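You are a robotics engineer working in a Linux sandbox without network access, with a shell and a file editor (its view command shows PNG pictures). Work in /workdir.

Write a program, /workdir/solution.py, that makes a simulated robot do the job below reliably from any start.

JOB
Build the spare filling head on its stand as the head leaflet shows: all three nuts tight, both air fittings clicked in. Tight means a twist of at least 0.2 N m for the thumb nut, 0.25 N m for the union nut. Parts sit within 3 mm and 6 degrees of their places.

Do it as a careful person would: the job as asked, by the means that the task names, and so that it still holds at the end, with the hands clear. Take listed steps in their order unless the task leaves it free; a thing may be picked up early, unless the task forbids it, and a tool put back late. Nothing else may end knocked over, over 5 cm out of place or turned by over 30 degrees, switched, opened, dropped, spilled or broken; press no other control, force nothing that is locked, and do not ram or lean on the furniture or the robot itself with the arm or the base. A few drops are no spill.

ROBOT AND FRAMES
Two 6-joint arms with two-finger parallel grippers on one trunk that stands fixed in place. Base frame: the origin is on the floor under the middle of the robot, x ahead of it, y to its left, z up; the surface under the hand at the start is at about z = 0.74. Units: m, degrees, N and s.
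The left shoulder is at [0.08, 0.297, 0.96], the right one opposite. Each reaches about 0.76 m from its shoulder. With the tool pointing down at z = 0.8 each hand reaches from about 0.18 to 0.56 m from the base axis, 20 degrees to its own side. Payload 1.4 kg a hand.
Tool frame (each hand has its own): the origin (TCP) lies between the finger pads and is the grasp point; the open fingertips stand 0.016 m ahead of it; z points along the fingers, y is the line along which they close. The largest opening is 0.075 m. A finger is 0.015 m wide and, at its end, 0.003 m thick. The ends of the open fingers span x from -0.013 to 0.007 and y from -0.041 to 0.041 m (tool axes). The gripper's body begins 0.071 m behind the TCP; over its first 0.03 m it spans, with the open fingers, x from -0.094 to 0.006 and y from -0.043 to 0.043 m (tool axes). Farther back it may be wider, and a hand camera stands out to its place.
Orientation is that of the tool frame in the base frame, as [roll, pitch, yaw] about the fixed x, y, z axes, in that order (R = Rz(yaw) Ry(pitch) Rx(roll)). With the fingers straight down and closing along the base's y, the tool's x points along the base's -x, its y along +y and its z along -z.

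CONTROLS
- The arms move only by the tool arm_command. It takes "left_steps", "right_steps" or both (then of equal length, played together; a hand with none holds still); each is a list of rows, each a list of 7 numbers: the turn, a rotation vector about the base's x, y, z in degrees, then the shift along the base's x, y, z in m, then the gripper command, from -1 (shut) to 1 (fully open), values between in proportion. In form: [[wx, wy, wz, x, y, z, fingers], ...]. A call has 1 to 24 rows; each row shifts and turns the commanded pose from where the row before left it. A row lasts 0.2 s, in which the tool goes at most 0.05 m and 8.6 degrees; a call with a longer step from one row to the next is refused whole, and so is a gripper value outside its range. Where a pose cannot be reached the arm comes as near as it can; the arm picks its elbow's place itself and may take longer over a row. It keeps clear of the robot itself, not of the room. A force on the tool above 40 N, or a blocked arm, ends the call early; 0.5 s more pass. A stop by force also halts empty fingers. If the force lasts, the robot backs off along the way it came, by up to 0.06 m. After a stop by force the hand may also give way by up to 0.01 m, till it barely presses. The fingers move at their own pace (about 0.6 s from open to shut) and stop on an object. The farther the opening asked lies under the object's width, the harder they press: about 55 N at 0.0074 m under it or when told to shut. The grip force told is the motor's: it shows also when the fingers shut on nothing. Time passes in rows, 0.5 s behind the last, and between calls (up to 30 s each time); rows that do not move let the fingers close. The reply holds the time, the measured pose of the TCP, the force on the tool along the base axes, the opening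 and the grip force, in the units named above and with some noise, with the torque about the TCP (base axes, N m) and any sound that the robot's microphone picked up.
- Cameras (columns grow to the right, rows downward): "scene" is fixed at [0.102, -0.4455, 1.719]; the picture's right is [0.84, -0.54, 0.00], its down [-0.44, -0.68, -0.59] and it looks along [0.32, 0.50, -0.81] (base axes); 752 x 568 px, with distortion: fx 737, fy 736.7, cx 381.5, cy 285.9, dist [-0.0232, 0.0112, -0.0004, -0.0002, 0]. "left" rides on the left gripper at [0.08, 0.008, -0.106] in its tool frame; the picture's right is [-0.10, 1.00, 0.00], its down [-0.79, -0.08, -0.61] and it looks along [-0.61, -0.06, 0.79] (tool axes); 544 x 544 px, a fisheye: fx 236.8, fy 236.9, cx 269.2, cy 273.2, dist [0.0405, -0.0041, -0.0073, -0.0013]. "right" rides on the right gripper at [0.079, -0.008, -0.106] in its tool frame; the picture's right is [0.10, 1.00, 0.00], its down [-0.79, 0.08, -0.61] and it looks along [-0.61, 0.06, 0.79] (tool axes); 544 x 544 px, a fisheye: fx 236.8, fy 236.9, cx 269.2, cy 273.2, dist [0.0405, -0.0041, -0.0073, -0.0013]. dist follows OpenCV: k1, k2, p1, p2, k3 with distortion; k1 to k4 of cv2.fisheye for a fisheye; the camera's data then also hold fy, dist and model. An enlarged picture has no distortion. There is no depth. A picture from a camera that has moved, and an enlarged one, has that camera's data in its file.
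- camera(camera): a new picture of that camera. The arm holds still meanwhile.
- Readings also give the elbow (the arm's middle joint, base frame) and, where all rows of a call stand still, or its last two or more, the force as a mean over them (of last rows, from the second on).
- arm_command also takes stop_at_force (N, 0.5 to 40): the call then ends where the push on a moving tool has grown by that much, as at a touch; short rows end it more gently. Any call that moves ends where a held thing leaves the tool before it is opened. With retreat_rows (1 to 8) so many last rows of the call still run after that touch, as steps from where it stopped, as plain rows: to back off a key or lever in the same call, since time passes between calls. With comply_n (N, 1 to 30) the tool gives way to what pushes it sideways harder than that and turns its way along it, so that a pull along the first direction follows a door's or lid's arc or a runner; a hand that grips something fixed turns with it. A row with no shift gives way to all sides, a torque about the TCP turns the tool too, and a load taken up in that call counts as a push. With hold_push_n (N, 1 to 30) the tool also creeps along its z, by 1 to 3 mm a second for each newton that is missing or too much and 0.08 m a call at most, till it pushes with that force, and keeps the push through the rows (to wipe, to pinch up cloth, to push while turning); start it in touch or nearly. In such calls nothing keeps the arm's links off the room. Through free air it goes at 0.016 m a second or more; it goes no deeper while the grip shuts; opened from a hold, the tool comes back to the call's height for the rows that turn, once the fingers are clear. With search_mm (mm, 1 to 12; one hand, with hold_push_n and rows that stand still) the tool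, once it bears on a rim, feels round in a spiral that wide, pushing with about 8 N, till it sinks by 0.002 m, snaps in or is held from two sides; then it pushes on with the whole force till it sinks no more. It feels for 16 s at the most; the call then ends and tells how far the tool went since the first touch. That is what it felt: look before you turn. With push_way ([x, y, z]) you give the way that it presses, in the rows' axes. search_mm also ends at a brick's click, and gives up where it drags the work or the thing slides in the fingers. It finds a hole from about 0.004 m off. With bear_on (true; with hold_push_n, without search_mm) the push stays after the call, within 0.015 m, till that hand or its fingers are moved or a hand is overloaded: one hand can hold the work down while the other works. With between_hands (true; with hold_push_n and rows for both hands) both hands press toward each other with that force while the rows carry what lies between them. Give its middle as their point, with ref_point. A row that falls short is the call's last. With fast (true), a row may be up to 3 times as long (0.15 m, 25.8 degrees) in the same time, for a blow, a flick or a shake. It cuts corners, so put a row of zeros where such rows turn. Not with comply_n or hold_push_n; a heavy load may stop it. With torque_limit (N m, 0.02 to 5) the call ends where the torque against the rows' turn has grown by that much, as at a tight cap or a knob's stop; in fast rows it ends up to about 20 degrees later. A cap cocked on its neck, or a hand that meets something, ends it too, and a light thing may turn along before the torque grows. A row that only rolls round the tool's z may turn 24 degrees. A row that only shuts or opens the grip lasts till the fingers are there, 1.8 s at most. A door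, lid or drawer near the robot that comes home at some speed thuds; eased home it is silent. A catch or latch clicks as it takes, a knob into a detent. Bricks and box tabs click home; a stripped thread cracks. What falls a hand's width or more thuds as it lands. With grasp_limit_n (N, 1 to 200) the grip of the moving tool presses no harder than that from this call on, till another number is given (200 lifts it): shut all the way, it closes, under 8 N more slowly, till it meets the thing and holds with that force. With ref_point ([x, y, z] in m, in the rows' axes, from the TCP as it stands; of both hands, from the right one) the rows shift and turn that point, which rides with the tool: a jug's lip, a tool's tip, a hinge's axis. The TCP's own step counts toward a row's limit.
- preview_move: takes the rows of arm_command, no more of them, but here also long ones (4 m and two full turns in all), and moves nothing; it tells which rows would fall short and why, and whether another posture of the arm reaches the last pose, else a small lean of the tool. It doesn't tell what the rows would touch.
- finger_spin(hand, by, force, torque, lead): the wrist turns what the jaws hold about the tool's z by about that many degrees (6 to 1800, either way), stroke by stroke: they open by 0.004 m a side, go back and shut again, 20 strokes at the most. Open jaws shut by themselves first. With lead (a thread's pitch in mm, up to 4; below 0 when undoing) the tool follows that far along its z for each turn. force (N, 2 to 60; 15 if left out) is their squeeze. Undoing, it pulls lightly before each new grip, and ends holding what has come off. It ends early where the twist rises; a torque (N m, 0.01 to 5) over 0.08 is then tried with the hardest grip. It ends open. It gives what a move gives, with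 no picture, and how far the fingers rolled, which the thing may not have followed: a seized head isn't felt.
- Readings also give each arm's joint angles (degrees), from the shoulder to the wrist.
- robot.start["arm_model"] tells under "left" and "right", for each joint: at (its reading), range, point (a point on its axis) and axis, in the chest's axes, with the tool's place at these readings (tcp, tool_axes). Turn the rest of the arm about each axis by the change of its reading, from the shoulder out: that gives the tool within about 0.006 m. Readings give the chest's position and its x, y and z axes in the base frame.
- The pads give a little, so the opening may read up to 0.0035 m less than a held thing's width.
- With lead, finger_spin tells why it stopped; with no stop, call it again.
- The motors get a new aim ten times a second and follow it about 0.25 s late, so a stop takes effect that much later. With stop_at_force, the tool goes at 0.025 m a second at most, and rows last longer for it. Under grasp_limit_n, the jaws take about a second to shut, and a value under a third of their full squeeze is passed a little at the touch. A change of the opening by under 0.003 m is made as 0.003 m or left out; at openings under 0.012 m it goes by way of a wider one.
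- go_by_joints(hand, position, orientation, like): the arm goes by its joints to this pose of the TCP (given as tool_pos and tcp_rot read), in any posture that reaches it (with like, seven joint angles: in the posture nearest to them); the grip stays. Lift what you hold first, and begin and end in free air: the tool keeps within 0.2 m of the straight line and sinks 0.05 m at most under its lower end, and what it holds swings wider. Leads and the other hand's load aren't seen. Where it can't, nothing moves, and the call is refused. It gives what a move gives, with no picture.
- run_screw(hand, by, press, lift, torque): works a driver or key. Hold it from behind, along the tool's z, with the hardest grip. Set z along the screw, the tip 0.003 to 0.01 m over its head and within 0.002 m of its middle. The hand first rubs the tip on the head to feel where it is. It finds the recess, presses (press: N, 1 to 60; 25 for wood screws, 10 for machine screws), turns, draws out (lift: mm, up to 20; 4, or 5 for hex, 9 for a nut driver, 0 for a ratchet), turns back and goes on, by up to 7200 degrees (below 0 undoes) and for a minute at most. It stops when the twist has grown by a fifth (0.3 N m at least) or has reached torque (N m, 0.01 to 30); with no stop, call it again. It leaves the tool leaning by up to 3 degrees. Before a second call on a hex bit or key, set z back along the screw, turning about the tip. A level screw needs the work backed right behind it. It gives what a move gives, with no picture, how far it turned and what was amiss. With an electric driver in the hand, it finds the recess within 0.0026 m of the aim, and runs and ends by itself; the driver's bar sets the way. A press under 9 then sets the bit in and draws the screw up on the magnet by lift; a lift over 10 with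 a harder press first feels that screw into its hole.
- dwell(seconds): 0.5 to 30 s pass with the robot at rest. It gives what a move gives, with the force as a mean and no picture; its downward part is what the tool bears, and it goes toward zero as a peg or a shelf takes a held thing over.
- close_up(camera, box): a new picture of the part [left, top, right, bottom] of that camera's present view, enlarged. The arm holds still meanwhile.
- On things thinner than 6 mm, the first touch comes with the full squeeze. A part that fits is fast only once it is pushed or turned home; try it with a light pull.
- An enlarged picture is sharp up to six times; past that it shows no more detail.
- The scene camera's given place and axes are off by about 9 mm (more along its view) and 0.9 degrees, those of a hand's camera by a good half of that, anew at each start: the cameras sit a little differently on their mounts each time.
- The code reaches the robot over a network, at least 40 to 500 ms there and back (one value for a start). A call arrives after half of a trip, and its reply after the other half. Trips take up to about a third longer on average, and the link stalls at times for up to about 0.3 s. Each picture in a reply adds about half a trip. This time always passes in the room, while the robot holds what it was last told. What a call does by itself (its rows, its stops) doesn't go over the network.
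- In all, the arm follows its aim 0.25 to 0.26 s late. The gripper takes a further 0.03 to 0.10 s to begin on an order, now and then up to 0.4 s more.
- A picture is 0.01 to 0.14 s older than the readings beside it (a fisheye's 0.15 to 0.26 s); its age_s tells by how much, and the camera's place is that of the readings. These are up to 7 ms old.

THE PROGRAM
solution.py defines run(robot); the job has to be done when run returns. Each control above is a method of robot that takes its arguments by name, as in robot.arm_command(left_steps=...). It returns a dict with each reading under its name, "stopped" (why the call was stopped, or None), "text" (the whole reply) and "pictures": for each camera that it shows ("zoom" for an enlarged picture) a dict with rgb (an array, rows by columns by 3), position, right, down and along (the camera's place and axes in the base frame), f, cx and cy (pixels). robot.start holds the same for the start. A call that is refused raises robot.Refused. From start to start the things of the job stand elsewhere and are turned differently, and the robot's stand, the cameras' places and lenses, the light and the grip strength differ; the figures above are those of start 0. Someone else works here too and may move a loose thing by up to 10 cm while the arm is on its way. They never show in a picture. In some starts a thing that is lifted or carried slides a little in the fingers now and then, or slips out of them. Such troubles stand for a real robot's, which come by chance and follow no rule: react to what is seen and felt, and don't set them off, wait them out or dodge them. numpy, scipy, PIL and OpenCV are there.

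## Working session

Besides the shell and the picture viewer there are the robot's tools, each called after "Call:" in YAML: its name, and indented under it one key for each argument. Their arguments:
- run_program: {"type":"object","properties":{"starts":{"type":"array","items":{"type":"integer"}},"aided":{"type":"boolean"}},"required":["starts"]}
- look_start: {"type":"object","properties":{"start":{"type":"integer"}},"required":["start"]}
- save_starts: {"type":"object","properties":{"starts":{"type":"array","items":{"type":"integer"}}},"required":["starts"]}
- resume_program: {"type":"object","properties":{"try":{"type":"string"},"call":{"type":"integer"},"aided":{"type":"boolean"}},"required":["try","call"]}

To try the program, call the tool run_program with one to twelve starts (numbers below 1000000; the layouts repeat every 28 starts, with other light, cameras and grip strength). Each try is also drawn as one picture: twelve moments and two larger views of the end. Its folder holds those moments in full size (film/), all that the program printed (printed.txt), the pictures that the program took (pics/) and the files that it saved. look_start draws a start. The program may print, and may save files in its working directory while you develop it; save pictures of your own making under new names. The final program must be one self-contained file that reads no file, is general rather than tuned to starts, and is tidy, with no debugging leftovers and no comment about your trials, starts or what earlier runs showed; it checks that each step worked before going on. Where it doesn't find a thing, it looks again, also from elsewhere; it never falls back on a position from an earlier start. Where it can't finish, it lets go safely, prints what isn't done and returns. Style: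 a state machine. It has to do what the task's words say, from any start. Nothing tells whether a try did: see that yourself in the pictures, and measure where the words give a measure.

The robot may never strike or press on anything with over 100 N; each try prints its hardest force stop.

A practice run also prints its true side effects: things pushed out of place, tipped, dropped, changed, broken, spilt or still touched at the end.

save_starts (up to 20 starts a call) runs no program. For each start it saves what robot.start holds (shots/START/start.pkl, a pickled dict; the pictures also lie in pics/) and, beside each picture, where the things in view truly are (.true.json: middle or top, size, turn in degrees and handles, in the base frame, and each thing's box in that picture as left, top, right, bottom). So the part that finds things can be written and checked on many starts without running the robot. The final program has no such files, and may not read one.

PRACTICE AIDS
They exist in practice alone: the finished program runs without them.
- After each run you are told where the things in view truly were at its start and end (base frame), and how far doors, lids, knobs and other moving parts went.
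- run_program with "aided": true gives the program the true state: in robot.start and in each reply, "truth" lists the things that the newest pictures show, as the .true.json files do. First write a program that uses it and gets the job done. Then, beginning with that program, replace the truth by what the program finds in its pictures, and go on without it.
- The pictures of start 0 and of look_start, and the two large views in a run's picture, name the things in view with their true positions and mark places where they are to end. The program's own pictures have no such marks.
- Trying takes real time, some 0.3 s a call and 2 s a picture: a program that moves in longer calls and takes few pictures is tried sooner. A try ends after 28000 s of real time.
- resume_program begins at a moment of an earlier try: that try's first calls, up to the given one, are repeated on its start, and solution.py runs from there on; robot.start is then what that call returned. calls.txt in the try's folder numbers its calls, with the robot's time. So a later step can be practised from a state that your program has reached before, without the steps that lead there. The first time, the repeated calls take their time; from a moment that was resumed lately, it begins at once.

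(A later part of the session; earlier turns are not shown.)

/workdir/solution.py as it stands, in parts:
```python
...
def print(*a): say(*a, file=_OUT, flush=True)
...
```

```bash
cd /workdir; cat src/a_geom.py src/c_models.py src/c_robot.py
```

```text
"""Builds the spare filling head on its stand, in the order of the head leaflet.

Models of the bench and of the parts are matched to the pictures. That tells
where each part lies and, from every picture of the bench, where the soft arms
truly are. The class Job at the end of the file is the state machine: it finds
the parts, fits them one by one, and looks at each in its place before going on.
"""

import contextlib
import copy
import dataclasses
import enum
import functools
import itertools
import math

import cv2
import numpy as np
from scipy import ndimage
from scipy.spatial import ConvexHull
from scipy.spatial.transform import Rotation

MM = 0.001
DEG = math.pi / 180
EX, EY, EZ = np.eye(3)
HANDS = ("left", "right")
OPEN, FULL_SQUEEZE = 75 * MM, 200
RANDOM = np.random.default_rng(0)


# --------------------------------------------------------------------------
# Poses (4 x 4 matrices)
# --------------------------------------------------------------------------

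def unit(v):
    v = np.asarray(v, float)
    return v / np.maximum(np.linalg.norm(v, axis=-1, keepdims=True), 1e-12)


def norm(v):
    return float(np.linalg.norm(v))


def rot(vector):
    return cv2.Rodrigues(np.asarray(vector, float))[0]


def rotvec(matrix):
    return Rotation.from_matrix(matrix).as_rotvec()


def pose(position=(0, 0, 0), rotation=None):
    T = np.eye(4)
    T[:3, 3] = position
    if rotation is not None:
        T[:3, :3] = rotation
    return T


def hinge(axis, angle, position=(0, 0, 0)):
    """The pose at a position, turned about the axis of this number; many angles give a stack."""
    T = np.tile(pose(position), (*np.shape(angle), 1, 1))
    i, j = (axis + 1) % 3, (axis + 2) % 3
    T[..., i, i] = T[..., j, j] = np.cos(angle)
    T[..., j, i], T[..., i, j] = np.sin(angle), -np.sin(angle)
    return T


def inv(T):
    return pose(-T[:3, :3].T @ T[:3, 3], T[:3, :3].T)


def apply(T, points):
    return np.asarray(points) @ T[:3, :3].T + T[:3, 3]


def apply_each(poses, points):
    return points @ poses[:, :3, :3].transpose(0, 2, 1) + poses[:, None, :3, 3]


def shifted(T, vector):
    return pose(vector) @ T


def turned(T, vector, about):
    R = rot(vector)
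    return pose(about + R @ (T[:3, 3] - about), R @ T[:3, :3])


def between(A, B, share):
    turn = rotvec(B[:3, :3] @ A[:3, :3].T)
    return pose(A[:3, 3] + share * (B[:3, 3] - A[:3, 3]), rot(share * turn) @ A[:3, :3])


def gap(A, B):
    """Shift and turn, in base axes, that lead from pose A to pose B."""
    return B[:3, 3] - A[:3, 3], rotvec(B[:3, :3] @ A[:3, :3].T)


def swing(a, b):
    """The smallest turn, as a rotation vector, that lays direction a on b."""
    axis = np.cross(a, b)
    if norm(axis) < 1e-9:
        axis = np.cross(a, EX if abs(a[0]) < 0.9 else EY) * 1e-9
    return unit(axis) * math.atan2(norm(axis), np.dot(a, b))


def heading(angle):
    return np.array([math.cos(angle), math.sin(angle), 0.0])


def leaning(turn, tilt):
    """The tool's axes with the fingers leaning from straight down toward a heading."""
    return rot(EZ * turn) @ rot(EY * (math.pi - tilt))


def bearing(v):
    return math.atan2(v[1], v[0])


# --------------------------------------------------------------------------
# Arm kinematics
# --------------------------------------------------------------------------

class Chain:
    """Closed-form kinematics of one arm.

    The angles are swivel, shoulder, elbow, wrist pitch, wrist yaw and roll,
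    in radians; all are zero with the upper arm upright and the tool ahead.
    """
    SHOULDER, UPPER, FORE = 0.020, 0.264, (0.245, 0.060)
    WRIST, HAND, OFF_AXIS = 0.074, 0.1663, 0.044
    STRAIGHT = -math.atan2(*FORE)
    TOOL = pose((HAND, 0, -OFF_AXIS), [[0, 0, 1], [0, 1, 0], [-1, 0, 0]])
    MOTORS = [0, 1, 3, 4, 5, 6]
    MIDDLE = np.array([0, 0, 90, 0, 90, 0])

    def __init__(self, start, hand):
        model = start["arm_model"][hand]
        side = -1 if hand == "left" else 1
        self.sign = np.array([side, 1, 1, 1, -side, side])
        self.foot = np.array([*model["point"][0][:2], round(start["chest position"][2], 2)])
        ends = self.angles(np.array(model["range"]).T)
        self.low, self.high = ends.min(0), ends.max(0)

    def angles(self, reading):
        return (np.asarray(reading)[..., self.MOTORS] - self.MIDDLE) * self.sign * DEG

    def frames(self, q):
        """Poses of the upper arm, the forearm, the wrist and the tool, for one posture or a stack."""
        upper = hinge(2, q[..., 0], self.foot) @ hinge(1, q[..., 1], EX * self.SHOULDER)
        fore = upper @ hinge(1, q[..., 2], EZ * self.UPPER)
        wrist = fore @ hinge(1, q[..., 3], (self.FORE[0], 0, self.FORE[1]))
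        return upper, fore, wrist, wrist @ hinge(2, q[..., 4], EX * self.WRIST) @ hinge(0, q[..., 5]) @ self.TOOL

    def tool(self, q):
        return self.frames(q)[-1]

    def links(self, q):
        """Tool pose, a point on each joint's axis, and the axes."""
        upper, fore, wrist, T = self.frames(q)
        middle = apply(wrist, EX * self.WRIST)
        points = np.array([self.foot, upper[:3, 3], fore[:3, 3], wrist[:3, 3], middle, middle])
        return T, points, np.array([EZ, upper[:3, 1], upper[:3, 1], upper[:3, 1], wrist[:3, 2], T[:3, 2]])

    def jacobian(self, q):
        T, points, axes = self.links(q)
        return np.vstack([np.cross(axes, T[:3, 3] - points).T, axes.T])

    def room(self, q):
        """The angle left to the joints' ends and to a straight elbow."""
        return np.minimum(np.minimum(q - self.low, self.high - q).min(-1), q[..., 2] - self.STRAIGHT - 17 * DEG)

    def solve(self, T):
        """Angles for one pose or a stack of poses; out of reach the elbow is all but straight."""
        T = np.asarray(T)
        x, y, z, p = (T[..., :3, i] for i in range(4))
        w = p - z * self.HAND - x * self.OFF_AXIS - self.foot
        swivel = np.arctan2(w[..., 1], w[..., 0])
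        c, s = np.cos(swivel), np.sin(swivel)
        yaw = np.arcsin(np.clip(c * z[..., 1] - s * z[..., 0], -1, 1))
        slope = np.arctan2(-z[..., 2], c * z[..., 0] + s * z[..., 1])
        up = np.stack([c * np.sin(slope), s * np.sin(slope), np.cos(slope)], -1)
        roll = np.arctan2((y * up).sum(-1), -(x * up).sum(-1))
        out = np.hypot(w[..., 0], w[..., 1]) - self.SHOULDER - self.WRIST * np.cos(slope)
        rise = w[..., 2] + self.WRIST * np.sin(slope)
        fore = math.hypot(*self.FORE)
        cosine = (out ** 2 + rise ** 2 - self.UPPER ** 2 - fore ** 2) / (2 * self.UPPER * fore)
        bend = np.arccos(np.clip(cosine, -1, math.cos(16 * DEG)))
        shoulder = np.arctan2(out, rise) - np.arctan2(fore * np.sin(bend), self.UPPER + fore * np.cos(bend))
        elbow = self.STRAIGHT + bend
        return np.stack([swivel, shoulder, elbow, slope - shoulder - elbow, yaw, roll], -1)

    def read(self, reply, hand):
        """Best estimate of the angles from a reply's joint, tool and elbow readings."""
        q = self.angles(reply[hand + "_joint angles"])
        R = Rotation.from_euler("xyz", reply[hand + "_tcp_rot"], degrees=True).as_matrix()
        T, points, axes = self.links(q)
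        elbow = np.cross(axes, points[2] - points).T * [1, 1, 0, 0, 0, 0]
        A = np.vstack([self.jacobian(q), elbow, np.eye(6)])
        b = np.concatenate([*gap(T, pose(reply[hand + "_tool_pos"], R)),
                            reply[hand + "_elbow"] - points[2], np.zeros(6)])
        weight = 1 / np.repeat([0.1 * MM, 0.05 * DEG, 0.3 * MM, 0.04 * DEG], [3, 3, 3, 6])
        return q + np.linalg.lstsq(A * weight[:, None], b * weight, rcond=None)[0]


# --------------------------------------------------------------------------
# The bench and the parts (mm). World axes: the origin is on the table under
# the middle of the stand, x runs along it to the valve's end, z is up.
# --------------------------------------------------------------------------

NOTHING, BEIGE, GREY, SLATE, STEEL, LIGHT, WHITE, BLACK, NAVY, BLUE, RED, OCHRE, YELLOW, BROWN, DARK, PRINT = range(16)
POST_X, VALVE_X, WINDOW_X, EYE_X = 115, 35, -36, -80


def rod(radius, bottom, top, paint, at=(0, 0)):
    return Lathe([(0, bottom, paint), (radius, bottom), (radius, top), (0, top)], at)


def ring(inner, outer, height, paint):
    return Lathe([(inner, 0, paint), (outer, 0), (outer, height), (inner, height)])


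def box(xs, ys, zs):
    return list(itertools.product(xs, ys, zs))


def fitting(spigot, collar, paint):
    return Shape(Lathe([(0, 0, STEEL), (spigot - 1, 0), (spigot, 1), (spigot, 9), (collar, 9), (collar, 13.5),
                        (collar - 0.7, 13.5, paint), (collar - 0.7, 28.5, STEEL), (collar - 0.6, 31),
                        (2, 31, DARK), (2, 20), (0, 20)]))


TABLE = Shape(Slab(np.array([[1300, 430], [-428, 430], [-428, -269.5], [1300, -269.5]]), 0, 0, BEIGE))
STAND = Shape(Slab(rectangle(279.5, 100, 8), 0, 8, GREY),
              Slab(rectangle(93.5, 68, 4, (VALVE_X, 0)), 8, 13, BLACK, [rectangle(81.7, 56, 0, (VALVE_X, 0))]),
              Slab(rectangle(70, 16, 0, (-59.6, -35.6)), 8.2, 8.2, YELLOW),
              *[rod(4.5, 8, 10.5, STEEL, (x, y)) for x in (-128, 128) for y in (-38, 38)])
POST = Shape(Lathe([(0, 8, STEEL), (14.2, 8), (14.2, 12), (9.9, 12), (9.9, 78), (3.95, 78), (3.95, 113),
                    (2.8, 114.2), (0, 114.2)]))
HOLDER = Shape(Slab(rectangle(130, 240, 6), 0, 22, SLATE, [rectangle(33, 29, 0, (30, 0))],
                    [(-35, 85, 11.2), (35, 85, 9), (-35, -85, 6.3), (35, -85, 4.3), (-40, 0, 3.3)]))
REST = Shape(*[Slab(rectangle(7, 60, 0, (x, 0)), 0, 8, LIGHT) for x in (-12, 12)], Slab(rectangle(17, 10), 0, 4, LIGHT))
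LEAFLET_EDGES = Shape(Wire([(-210.5, 0, 2), (210.5, 0, 2), (210.5, 151, 263), (-210.5, 151, 263), (-210.5, 0, 2)]))
LEAFLET = Shape(Hull(box((-211, 211), (0, 6), (0,)) + box((-211, 211), (152, 156), (263,)), PRINT),
                Hull(box((-211, 211), (2, 200), (0, 2)), NOTHING))
SURROUNDINGS = Shape(Hull(box((-428, 1300), (-269.5, 430), (-300, -0.2)), NOTHING),
                     Hull(box((-1400, -470), (-38, 450), (-700, 1300)), NOTHING),
                     Hull(box((560, 1000), (-200, 420), (0, 120)), NOTHING),
                     Hull(box((-1400, 1400), (428, 500), (-700, 1300)), NOTHING))

BUFFER, SQUASHED_BUFFER = Shape(ring(4.5, 11, 12, BLACK)), Shape(ring(4.4, 10.4, 12, BLACK))
DISH = Shape(Slab(rectangle(80, 54, 5), 0, 18, NAVY, [rectangle(76.4, 50.4, 3.2)]),
             Hull(box((-38.2, 38.2), (-25.2, 25.2), (0, 2)), NAVY))
PLATE = Shape(Slab(rectangle(260, 60, 5), 0, 10, LIGHT, [rectangle(33, 29, 0, (WINDOW_X, 0))],
                   [(POST_X, 0, 4.5), (-POST_X, 0, 4.5), (EYE_X, 0, 6.3), (VALVE_X, 0, 24.9)]),
              *[rod(2.3, 10, 16.7, STEEL, (VALVE_X + x, 0)) for x in (-32, 32)])
THUMB_NUT = Shape(Lathe([(4.2, 0, OCHRE), (7.5, 0), (7.5, 7.4), (12.9, 7.4), (12.9, 19.9), (4.2, 19.9, DARK)]))
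VALVE_BODY = Shape(Lathe([(11.3, 0, STEEL), (23, 0), (24.4, 1.5), (24.4, 54.5), (28, 54.5), (28, 58.3), (24.4, 58.3),
                          (24.4, 78.8), (21, 78.8, DARK), (21, 4), (11.3, 4)]),
                   *[Slab(rectangle(14, 22.2, 0, (side * 31.4, 0)), 54.5, 62.5, STEEL, [], [(side * 32.2, 0, 3)])
                     for side in (-1, 1)])
LINER = Shape(Lathe([(6, 0, WHITE), (9, 0), (10.5, 2), (10.5, 16), (19, 16), (20.4, 18), (20.4, 103),
                     (15, 103, LIGHT), (15, 30), (6, 20, DARK)]))
STEM = Shape(Lathe([(0, 0, STEEL), (7.7, 0), (8.7, 1), (8.7, 26), (5, 26), (5, 56.2), (14.2, 56.2), (14.2, 59.6),
                    (5, 59.6), (5, 96.8), (3.8, 98), (0, 98)]))
GASKET = Shape(ring(21, 24.4, 5, RED))
SPRING = Shape(Lathe([(10.4, 0, STEEL), *[(12.4, 5.1 * coil) for coil in range(6)], (10.4, 25.5)]))
SPRING_WIRE = Shape(Coil(11.5, 1.9, [(0, 1.1), (0.76, 2), (4.91, 23.5), (5.67, 24.4)], STEEL))
CYLINDER = Shape(Lathe([(0, 10, LIGHT), (21, 10), (21, 0), (24.5, 0), (24.5, 14), (20, 14), (20, 22, NAVY),
                        (20, 34, LIGHT), (20, 48), (4.3, 48), (4.3, 38), (0, 38)]))
UNION_NUT = Shape(Lathe([(25, 0, STEEL), (29.7, 0), (29.7, 30.5), (29.1, 34), (21, 34), (21, 30.5), (25, 30.5)]))
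PHOTO_EYE = Shape(Lathe([(0, 0, STEEL), (5, 0), (5.9, 1), (5.9, 20), (8.3, 20), (8.3, 23.7), (7.35, 23.7, YELLOW),
                         (7.35, 43.8), (5.5, 45.9), (0, 45.9)]))
CAP_GRIPPER = Shape(Slab(rectangle(42, 38), 58.8, 63.3, LIGHT), Slab(rectangle(31.8, 27.8), 22, 58.8, LIGHT),
                    Slab(rectangle(31.8, 27.8), 63.3, 80, LIGHT, [], [(0, 0, 3.3)]),
                    *[Slab(rectangle(10.7, 22, 0, (x, 0)), 0, 22, BROWN) for x in (-9.7, 9.7)])
BLACK_FITTING = fitting(2.9, 7, BLACK)
BLUE_FITTING = fitting(3.9, 8, BLUE)
SHELVES = (TABLE, STAND, HOLDER, REST, PLATE, DISH)


# --------------------------------------------------------------------------
# The robot's own shape (tool axes, mm)
# --------------------------------------------------------------------------

def finger_section(z):
    """At height z: the finger's far edge in x, and its thickness."""
    heights = [-72, -58, -44, -30, -11, 12, 16]
    return (np.interp(z, heights, [-95, -95, -63, -48, -30, -9.5, -5.5]),
            np.interp(z, heights, [30, 30, 21, 15.5, 7.6, 3.5, 3]))


def finger_shape(side):
    def rim(z):
        far, thick = finger_section(z)
        return box((far - 1.2, 7.5), (-0.3 * side, (thick + 1) * side), (z + 1.2 * (z > 15),))
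    return Shape(*[Hull(sum(map(rim, heights), []), DARK) for heights in ((16, -11), (-11, -44), (-44, -58, -72))])


def finger_balls():
    """Points on a finger, each with the distance that it should keep."""
    points = []
    for z in (16, 11, 5, -2, -11, -21, -32, -45, -58):
        far, thick = finger_section(z)
        for x in np.linspace(far, 6, 2 + int((6 - far) / (11 - z / 5))):
            points += [(x, y, z, 2.5 - z / 30) for y in np.linspace(0, thick, 2 + int(thick / 16))]
    return np.array(points) * MM


def balls(radius, a, b=None):
    """Rows of a centre and a radius that fill the way from a to b."""
    count = 1 if b is None else 2 + int(norm(np.subtract(a, b)) / radius)
    return np.hstack([np.linspace(a, a if b is None else b, count), np.full((count, 1), radius)]) * MM


FINGERS = {side: finger_shape(side) for side in (1, -1)}
FINGER_LINES = ([(6, 0.2, 15.7), (6, 2.2, 15.7)], [(5.5, 3.15, 14), (5.5, 7.55, -11), (5.5, 22.8, -48)],
                [(5, 0.1, 16), (-4, 0.1, 16)], [(-9.2, 0.1, 12), (-18.2, 0.1, 1.4), (-47.5, 2.2, -30)])
FINGER_EDGES = {side: Shape(Wire(*[np.array(line) * (1, side, 1) for line in FINGER_LINES])) for side in (1, -1)}
FINGER_BALLS = finger_balls()
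PAD = np.array([0, 0, 11.5]) * MM
PALM = Shape(Hull(box((-97, 8), (-47, 47), (-70, -98)), DARK), rod(32, -200, -98, DARK, (-44, 0)))
CAMERA = Shape(Hull(box((-16, 76), (-14, 14), (-116, -132)), DARK), Hull(box((70, 108), (-24, 24), (-102, -140)), DARK))
UPPER_ARM = Shape(Hull(box((-42, 42), (-48, 48), (-45, 305)), LIGHT))
FOREARM = Shape(Hull(box((-35, 35), (-42, 42), (-35, 35)) + box((20, 80), (-42, 42), (25, 95)), DARK),
                Hull(box((60, 282), (-42, 42), (25, 95)), LIGHT))
WRIST = Shape(Hull(box((0, 108), (-40, 40), (-36, 104)), DARK))
HAND_BALLS = np.vstack([balls(14, (x, -34, -84), (x, 34, -84)) for x in (-84, -64, -44, -24, -4)]
                       + [balls(31, (-44, 0, -110), (-44, 0, -185)), balls(18, (-82, 0, -105)),
                          balls(10, (0, 0, -125), (70, 0, -123)), balls(17, (89, -9, -121), (89, 9, -121))])
TRUNK = Shape(Hull(box((-60, 166), (-460, 460), (825, 890)), DARK),
              *[rod(48, 890, 1000, DARK, (65, y)) for y in (-298, 298)])
LINK_BALLS = [balls(48, (0, 0, 200), (0, 0, 264)), balls(42, (40, 0, 55), (245, 0, 60)),
              balls(38, (74, 0, 0), (74, 0, 72))]


def arm_bodies(frames, opening, with_camera=True):
    """The bodies of an arm with these link frames, as they hide things in pictures."""
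    T = frames[-1]
    fingers = [Body(shape, T @ pose(EY * side * opening / 2)) for side, shape in FINGERS.items()]
    links = [Body(shape, frame) for shape, frame in zip((UPPER_ARM, FOREARM, WRIST, PALM), frames)]
    return fingers + links + [Body(CAMERA, T)] * with_camera


def both_fingers(opening):
    one = FINGER_BALLS + [0, opening / 2, 0, 0]
    return np.vstack([one, one * [1, -1, 1, 1]])


def arm_balls(frames, opening, load=()):
    """Centres and radii of balls that hold an arm and its margins, for stacks of link frames."""
    hand = np.vstack([both_fingers(opening), HAND_BALLS + [0, 0, 0, 4 * MM], *load])
    groups = [link + [0, 0, 0, 10 * MM] for link in LINK_BALLS] + [hand]
    return (np.concatenate([apply_each(frame, group[:, :3]) for frame, group in zip(frames, groups)], 1),
            np.concatenate([group[:, 3] for group in groups]))
```

```bash
cd /workdir; cat src/h_sight.py src/i_find.py; grep -n "#" src/b_shapes.py src/d_view.py src/e_calib.py | grep -v -- "-----"
```

```text
# --------------------------------------------------------------------------
# Taking pictures whose viewpoints are known
# --------------------------------------------------------------------------

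class Eyes:
    """The three cameras."""
    MOST_ZOOM = 6
    SCENE_SPREAD = np.diag([5 * MM, 5 * MM, 8 * MM] + [0.9 * DEG] * 3)

    def __init__(self, robot, arms, calibration, world):
        self.robot, self.arms, self.calibration, self.world = robot, arms, calibration, world
        self.first = robot.start["pictures"]
        self.mounts = {hand: inv(arm.chain.tool(arm.q)) @ View(self.first[hand]).told for hand, arm in arms.items()}
        self.scene = calibration.base @ View(self.first["scene"]).told

    def view(self, camera, picture=None, postures=None):
        """A view from this camera with the arms where they are, or in other postures."""
        view = View(picture or self.first[camera])
        frames = {hand: arm.frames((postures or {}).get(hand)) for hand, arm in self.arms.items()}
        view.camera = camera
        view.T = self.scene if camera == "scene" else frames[camera][-1] @ self.mounts[camera]
        for hand, arm in self.arms.items():
            view.screens += arm_bodies(frames[hand], arm.opening, hand != camera)
        return view

    def take(self, camera):
        return self.view(camera, self.robot.camera(camera=camera)["pictures"][camera])

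    def enlarge(self, camera, middle, zoom):
        size = self.view(camera).lens.size
        span = np.rint(size / np.clip(zoom, 1.5, self.MOST_ZOOM))
        middle = np.clip(middle, span / 2, size - span / 2)
        while camera in HANDS and norm(abs(middle - size / 2) + span / 2) > 0.6 * size[0]:
            middle += 0.03 * (size / 2 - middle)
        corner = np.clip(np.rint(middle - span / 2), 0, size - span)
        reply = self.robot.close_up(camera=camera, box=[int(edge) for edge in (*corner, *corner + span)])
        return self.view(camera, reply["pictures"]["zoom"])

    def zoom(self, camera, points):
        """An enlarged picture that just holds these points."""
        whole = self.view(camera)
        pixels = np.clip(whole.pixels(points), 0, whole.lens.size)
        low, high = pixels.min(0), pixels.max(0)
        return self.enlarge(camera, (low + high) / 2, (whole.lens.size / (high - low + 1)).min())

    def visible(self, view, points, bodies=()):
        return view.lens.covers(view.pixels(points)) & in_sight(points, view.eye, [*view.screens, *bodies])

    def tiles(self, camera, points, zoom, most):
        """Enlarged pictures that together show these points."""
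        whole = self.view(camera)
        pixels = whole.pixels(points[self.visible(whole, points, [self.world.leaflet])])
        pixels = pixels[whole.lens.covers(pixels, 22 * whole.lens.fisheye)]
        half, enough, views = whole.lens.size / zoom / 2, len(pixels) / 50, []
        while len(pixels) > enough and len(views) < most:
            inside = (abs(pixels[:, None] - pixels) < half - 3).all(-1)
            chosen = inside[inside.sum(1).argmax()]
            views.append(self.enlarge(camera, (pixels[chosen].min(0) + pixels[chosen].max(0)) / 2, zoom))
            pixels = pixels[~chosen]
        return views

    def register(self, views, but=None):
        """Corrects the pose of views from one place by the fixed things in them; tells if it could."""
        camera = views[0].camera
        arm = self.arms.get(camera)
        if arm is None:
            about, spread = np.zeros(3), self.SCENE_SPREAD / (10 if but else 2)
        else:
            about, spread = arm.T[:3, 3], root(self.calibration.doubt(camera, arm.q)) * (1 if but else 2)
        match = Match(views, self.world.fixed(but), self.world.bodies(), about).fit(spread, 2 if but else 8)
        if match.support < 0.3 or match.count < 60:
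            return False
        for view in views:
            view.T = inv(match.M) @ view.T
        if arm is not None and match.support > 0.38:
            self.calibration.learn(camera, arm.q, inv(match.M) @ arm.T, match.information / 2)
        return True

    def find_bench(self):
        """Finds the bench and the leaflet in the scene camera's picture."""
        view = self.take("scene")
        match = Match([view], self.world.bench, spacing=3).search(twists([EX * 0.25, EY * 0.12]), 2)
        view.T, base = inv(match.M) @ view.T, inv(match.M) @ self.calibration.base
        match = Match([view], self.world.bench, spacing=3).fit(1.5 * self.SCENE_SPREAD, 25)
        if match.support < 0.3:
            raise Trouble("the stand is not in sight")
        self.scene = view.T = inv(match.M) @ view.T
        self.calibration.begin(base)
        tries = [Match([view], [Body(LEAFLET_EDGES, hinge(2, turn * DEG, EY * 0.15))], about=EY * 0.15)
                 .search(twists([EX * 0.16, EY * 0.09]), 2) for turn in range(-20, 21, 2)]
        best = max(tries, key=lambda match: match.score).refine(twists([EX * 0.1, EY * 0.1], [EZ * 3 * DEG]))
        self.world.leaflet.T = best.M @ best.bodies[0].T

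    def find_mount(self, hand):
        """Finds how a hand's camera sits, by the fingers in its pictures."""
        arm = self.arms[hand]
        views = [self.take(hand), self.zoom(hand, apply(arm.T, np.array(box((-20, 10), (-28, 28), (-10, 20))) * MM))]
        fingers = [Body(shape, pose(EY * side * arm.opening / 2)) for side, shape in FINGER_EDGES.items()]
        for view in views:
            view.T, view.screens = self.mounts[hand], []
        rough = Match(views[:1], fingers, about=views[0].eye, spacing=2).search(twists(np.eye(3) * 14 * MM), 1.5)
        rough.refine(np.diag([5 * MM] * 3 + [0.5 * DEG] * 3))
        fine = Match(views, fingers, about=views[0].eye, spacing=3)
        fine.twist = rough.twist
        fine.refine(np.diag([5 * MM] * 3 + [0.5 * DEG] * 3), (4, 3, 2, 1.5))
        if fine.support > 0.5:
            self.mounts[hand] = inv(fine.M) @ self.mounts[hand]
        return fine.support > 0.5


# --------------------------------------------------------------------------
# Finding the loose parts, however they lie
# --------------------------------------------------------------------------

class Chart:
    """The views from one place, projected from there onto the table's plane."""
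    STEP, CORNER, SIZE = 1.25 * MM, (-560 * MM, -320 * MM), (976, 592)

    def __init__(self, views, bodies):
        self.eye = views[0].eye.astype(np.float32)
        points = self.points()
        self.cover, self.paint = np.zeros(points.shape[:2], np.float32), np.zeros(points.shape[:2], np.uint8)
        self.add([*bodies, *views[0].screens])
        tone, detail = None, np.zeros(points.shape[:2], np.float32)
        for view in views:
            pixels = view.pixels(points).astype(np.float32)
            down, right = np.gradient(pixels, axis=(0, 1))
            fine = np.sqrt(abs(right[..., 0] * down[..., 1] - right[..., 1] * down[..., 0]))
            fine *= view.lens.covers(pixels, 4)
            layer = sample(view.tone, cv2.resize(pixels, self.SIZE))
            tone, better = layer if tone is None else tone, fine > detail
            if better.any():
                layer += np.median((tone[::2, ::2] - layer[::2, ::2])[better][::7], 0)
                cv2.copyTo(layer, cv2.resize(better.astype(np.uint8), self.SIZE), tone)
            detail = np.maximum(detail, fine)
        self.weight = np.clip(cv2.erode(detail, np.ones((3, 3))) - 0.7, 0, 1)
        bare = (self.paint == BEIGE) & (self.weight > 0)
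        self.codes = PALETTE.codes(tone - np.median(tone[::2, ::2][bare | ~bare.any()], 0))
        self.edges = [cv2.GaussianBlur(edge_field(tone, shrink), (0, 0), 0.6) for shrink in (1, 2)]

    def points(self):
        """The table's points under every second pixel."""
        xs, ys = (low + (np.arange(0, size, 2) + 0.5) * self.STEP for low, size in zip(self.CORNER, self.SIZE))
        return np.stack([*np.meshgrid(xs, ys), np.zeros((len(ys), len(xs)))], -1)

    def add(self, bodies):
        """Notes what these bodies hide, and the paint that they show."""
        rays = unit(self.points() - self.eye)
        depth, paint, _ = (found.reshape(self.cover.shape) for found in cast(bodies, self.eye, rays.reshape(-1, 3)))
        height = self.eye[2] + depth * rays[..., 2]
        first = height > self.cover - 0.1 * MM
        self.cover[first], self.paint[first] = height[first], paint[first]

    def locate(self, x, y, z):
        """For some points: their pixels, their indices in the whole and the halved chart, and how well they show."""
        stretch = self.eye[2] / np.maximum(self.eye[2] - z, 0.02)
        pixels = [np.clip((eye - low + (along - eye) * stretch) / self.STEP, 0, size - 1)
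                  for along, eye, low, size in zip((x, y), self.eye, self.CORNER, self.SIZE)]
        columns, rows = ((along + 0.5).astype(np.int32) for along in pixels)
        cells = (rows >> 1) * self.cover.shape[1] + (columns >> 1)
        uncovered = self.cover.take(cells) < z + 3 * MM
        return pixels, rows * self.SIZE[0] + columns, cells, self.weight.take(cells) * uncovered

    def paints_agree(self, points, paints):
        _, spots, cells, weight = self.locate(*points)
        return PALETTE.evidence(self.codes.take(spots), paints, self.paint.take(cells)), weight

    def edges_agree(self, points, along, rough):
        pixels, _, _, weight = self.locate(*points)
        x, y = (along[k] * (points[2] - self.eye[2]) - (points[k] - self.eye[k]) * along[2] for k in (0, 1))
        field = cv2.remap(self.edges[rough], *[(p + 0.5) / (1 + rough) - 0.5 for p in pixels], cv2.INTER_LINEAR)
        return (field[..., 0] * (y * y - x * x) - field[..., 1] * 2 * x * y) / (x * x + y * y + 1e-12), weight


class Template:
    """Edge and paint samples of a kind of part, as seen from all round."""
    COUNT = 64

    def __init__(self, kind):
        self.kind, shape = kind, kind.shape
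        share = (np.arange(120 if kind.folds else 18) + 0.5) / (120 if kind.folds else 18)
        polar, turn = (np.arccos(1 - 2 * share), np.arange(120) * 2.39996) if kind.folds else (share * math.pi, 0)
        self.looks = np.stack([np.sin(polar) * np.cos(turn), np.sin(polar) * np.sin(turn), np.cos(polar)], 1)
        edges, spots, paints = [], [], []
        for look in self.looks:
            eye = shape.middle + 0.45 * look
            rows = shape.edges(eye, shape.radius / 12)
            rows = rows[in_sight(rows[:, :3], eye, [Body(shape, pose())])]
            length = np.linalg.norm(np.cross(rows[:, 3:], look), axis=1).cumsum()
            edges.append(rows[np.searchsorted(length, np.linspace(0, length[-1], self.COUNT, endpoint=False))].T)
            rays = unit(RANDOM.uniform(shape.low, shape.high, (12 * self.COUNT, 3)) - eye)
            depth, paint = shape.cast(eye, rays)
            met = np.resize(np.flatnonzero(np.isfinite(depth)), self.COUNT)
            spots.append((eye + rays[met] * depth[met, None]).T)
            paints.append(paint[met])
        self.edges, self.spots, self.paints = np.float32(edges), np.float32(spots), np.array(paints)
        telling = np.where(np.isin(self.paints, (STEEL, DARK)), 1, 3)
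        self.paint = np.bincount(self.paints.ravel(), telling.ravel()).argmax()

    def agreement(self, chart, poses, rough):
        """For each pose, the sums of how well edges and paints agree with a chart, and of their weights."""
        some = slice(None, None, 3 if rough else 1)
        look = np.einsum("pij,pi->pj", poses[:, :3, :3], chart.eye - poses[:, :3, 3]) - self.kind.shape.middle
        if not self.kind.folds:
            poses = poses @ hinge(2, np.arctan2(look[:, 1], look[:, 0]))
            look[:, 0] = np.hypot(look[:, 0], look[:, 1])
        nearest = (look @ self.looks.T).argmax(1)
        R, shift, rows = np.float32(poses[:, :3, :3]), np.float32(poses[:, :3, 3:]), self.edges[nearest, :, some]
        points, along, spots = (np.ascontiguousarray(array.swapaxes(0, 1)) for array in (
            R @ rows[:, :3] + shift, R @ rows[:, 3:], R @ self.spots[nearest, :, some] + shift))
        edge, edge_weight = chart.edges_agree(points, along, rough)
        paint, paint_weight = chart.paints_agree(spots, self.paints[nearest, some])
        return np.stack([edge * edge_weight, paint * paint_weight, edge_weight, paint_weight]).mean(2)

    def marks(self, charts, poses, rough=False):
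        """For each pose: how well edges agree, how well paints agree, and in how many charts' worth it shows."""
        sums, middles = np.zeros((4, len(poses))), apply_each(poses, self.kind.shape.middle[None])[:, 0]
        weights = np.array([chart.weight.take(chart.locate(*middles.T)[2]) for chart in charts])
        for chart, weight in zip(charts, weights):
            near = np.flatnonzero(weight > 0.2)
            for batch in np.array_split(near, 1 + len(near) // 1000) if len(near) else ():
                sums[:, batch] += self.agreement(chart, poses[batch], rough)
        return np.vstack([sums[:2] / (0.8 * sums[2:] + 0.17 * weights.sum(0) + 0.25), sums[2]])

    def scores(self, charts, poses, rough=False):
        return np.array([1, 0.4, 0]) @ self.marks(charts, poses, rough)


class Finder:
    """Searches charts for the parts whose places are unknown."""
    SURE, LIKELY, LEAST = 0.62, 0.5, 0.38

    def __init__(self, world):
        self.world, self.template = world, functools.cache(Template)
        self.charts, self.refuted, self.former = [], [], []

    def chart(self, views):
        self.charts.append(Chart(views, [self.world.surroundings, self.world.leaflet, *self.world.fixed()]))

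    def levels(self, cells):
        """Heights of the known surfaces over some cells: under the carrier plate's level, and on it."""
        eye = EZ * 100
        rays = unit(cells - eye)
        for floor, roof in ((-MM, 0.05), (0.095, 0.105)):
            bodies = [body for body in self.world.bodies() if body.shape in SHELVES and body.middle[2] < roof]
            height = eye[2] + cast(bodies, eye, rays.reshape(-1, 3))[0].reshape(rays.shape[:-1]) * rays[..., 2]
            yield np.where((floor < height) & (height < roof), height, -1)

    def places(self, step, paint, height, around):
        """Points on the known surfaces near which the charts show this paint at this height."""
        cells, places = self.world.grid(step), []
        for level in self.levels(cells):
            points, shown, seen = cells + EZ * level[..., None], 0, 0
            for chart in self.charts:
                evidence, weight = chart.paints_agree(np.moveaxis(points + EZ * height, -1, 0), paint)
                shown, seen = shown + weight * (evidence > 0.15), seen + weight
            near = ndimage.maximum_filter(shown > 0.45 * seen + 0.1, 1 + 2 * int(around / step))
            places.append(points[near & (level > -1)])
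        return np.vstack(places)

    def seeds(self, kind, rest):
        """The most promising poses of a kind of part that rests in this way, from a coarse grid."""
        step, upright, template = max(3 * MM, kind.shape.radius / 14), abs(rest[2, 2]) > 0.99, self.template(kind)
        size, poses, scores = np.ptp(apply(rest, kind.points), axis=0), [], []
        places = self.places(step, template.paint, 0.8 * size[2], size[:2].min() / (2 if upright else 4))
        period = 360 / (kind.folds or 360) if upright else 360
        for turn in np.arange(0, period, 15 if kind.shape.radius < 0.1 else 10):
            tried = np.tile(hinge(2, turn * DEG) @ rest, (len(places), 1, 1))
            tried[:, :3, 3] += places
            score = template.scores(self.charts, tried, True)
            best = np.argsort(-score)[:60]
            poses, scores = poses + list(tried[best]), scores + list(score[best])
        poses, scores, chosen = np.reshape(poses, (-1, 4, 4)), np.array(scores), []
        while len(chosen) < 16 and np.isfinite(scores).any():
            chosen.append(scores.argmax())
            scores[kind.apart(poses, poses[chosen[-1]]) < 2.5 * step] = -np.inf
        return poses[chosen]

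    def climb(self, kind, poses, size, free):
        """Improves poses by random steps of about this size: along the table, or in all ways if free."""
        template, count = self.template(kind), 16
        scale = np.array([1, 1, 0.6 * free, *np.array([free, free, 1]) * 1.3 / kind.shape.radius])
        for share in np.geomspace(size, 0.4 * MM, 14 if free else 9):
            steps = RANDOM.normal(size=(len(poses) * count, 6)) * scale * share
            steps[::count] = 0
            tried = np.repeat(poses, count, 0)
            middles = apply_each(tried, kind.shape.middle[None])[:, 0] + steps[:, :3]
            tried[:, :3, :3] = Rotation.from_rotvec(steps[:, 3:]).as_matrix() @ tried[:, :3, :3]
            tried[:, :3, 3] = middles - tried[:, :3, :3] @ kind.shape.middle
            if free:
                tried[:, 2, 3] = np.maximum(tried[:, 2, 3], -(tried[:, 2, :3] @ kind.points.T).min(1))
            scores = template.scores(self.charts, tried).reshape(-1, count)
            poses = tried[np.arange(len(poses)) * count + scores.argmax(1)]
        order = np.argsort(-scores.max(1))
        return poses[order], scores.max(1)[order]

    def best(self, kind, seeds):
        """The pose near these seeds that agrees best with the charts and is not within anything, and its score."""
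        if not len(seeds):
            return None, 0
        poses, scores = self.climb(kind, seeds, max(2.5 * MM, kind.shape.radius / 14), False)
        leaning, gains = self.climb(kind, poses[:8], 2.5 * MM, True)
        tilts = np.arccos(np.clip(leaning[:, 2, 2:3], -1, 1)) - [math.acos(rest[2, 2]) for rest in kind.rests]
        free = clearance(apply_each(leaning, kind.points), np.zeros(len(kind.points)), self.world.things(), 0.1)
        unsupported = (abs(tilts).min(1) > 12 * DEG) & (free > 5 * MM)
        poses, scores = np.concatenate([poses, leaning]), np.concatenate([scores, gains - 0.06 - unsupported])

        def near(hints):
            return sum(kind.apart(poses, T) < 8 * MM for hinted, T in hints if hinted is kind)

        scores[poses[:, 2, 2] < -0.9] *= 0.9
        scores += np.clip(0.45 - scores, 0, 0.2) * near(self.former) - 0.08 * near(self.refuted)
        scores -= near([(twin.kind, twin.T) for twin in self.world.parts if twin.T is not None])
        for index in np.argsort(-scores):
            points = apply(poses[index], kind.points)
            if clearance(points[None], np.zeros(len(points)), self.world.bodies(), MM)[0] > -3 * MM:
                return poses[index], scores[index]
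        return None, 0

    def accept(self, part, T):
        part.T = T
        for chart in self.charts:
            chart.add([part])

    def search(self):
        """Places the missing parts, the plain cases and the large parts first."""
        parts = sorted(self.world.parts, key=lambda part: -part.shape.radius)
        for thorough, part in itertools.product((False, True), parts):
            kind, upset = part.kind, any(twin.handled for twin in parts if twin.kind is part.kind)
            if part.T is None and (thorough or not (upset or kind.click or self.template(kind).paint == STEEL)):
                seeds = [*self.seeds(kind, kind.rests[0]), *[T for hinted, T in self.former if hinted is kind]]
                T, score = self.best(kind, np.array(seeds))
                if thorough and (upset or score < self.LIKELY):
                    seeds += [T for rest in kind.rests[1:] for T in self.seeds(kind, rest)]
                    T, score = self.best(kind, np.array(seeds))
                if score > (self.LEAST - 0.06 * min(part.missed, 2) if thorough else self.SURE):
                    self.accept(part, T)

    def gone(self, views):
        """The loose parts whose places these views show well, and empty."""
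        self.charts, gone = [], []
        for view in views:
            self.chart([view])
        charts = self.charts
        for part in self.world.loose():
            points, others = apply(part.T, part.kind.points), [p for p in self.world.loose() if p is not part]
            self.charts = [chart for chart in charts if chart.locate(*points.T)[3].mean() > 0.45
                           and in_sight(points, chart.eye, others).mean() > 0.8]
            if self.charts and self.climb(part.kind, part.T[None], 2 * MM, False)[1][0] < 0.1:
                gone.append(part)
        self.charts = []
        return gone
src/b_shapes.py:4:# Solids: their edges, where rays meet them, and how far points are from them
src/d_view.py:4:# Pictures, and the fitting of edges to them
src/e_calib.py:4:# Where the arms truly are, learnt from every picture of the bench
```

```bash
cd /workdir; cat src/*.py > solution.py; python dev/lint.py 1; awk 'length>120' solution.py; python -c "import solution; print('ok')"; grep -n "open(\|pickle\|truth\|print(" solution.py; wc solution.py; rm -rf __pycache__; cp -r src /tmp/src_052; df -h /workdir | tail -1
```

```text
ok
2313:                print(f"{state.name}: {trouble}")
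2525:            print(f"SEEK: the {part.kind.name} is not on the bench")
2776:            print(f"CHECK: the {kind.name} is {norm(shift) / MM:.1f} mm and {norm(turn) / DEG:.0f} degrees off")
2807:        print("Not done: " + ", ".join(undone) if undone else "The filling head is built.")
  2816  17991 145149 solution.py
/dev/vda        252G   30G   52G  37% /
```

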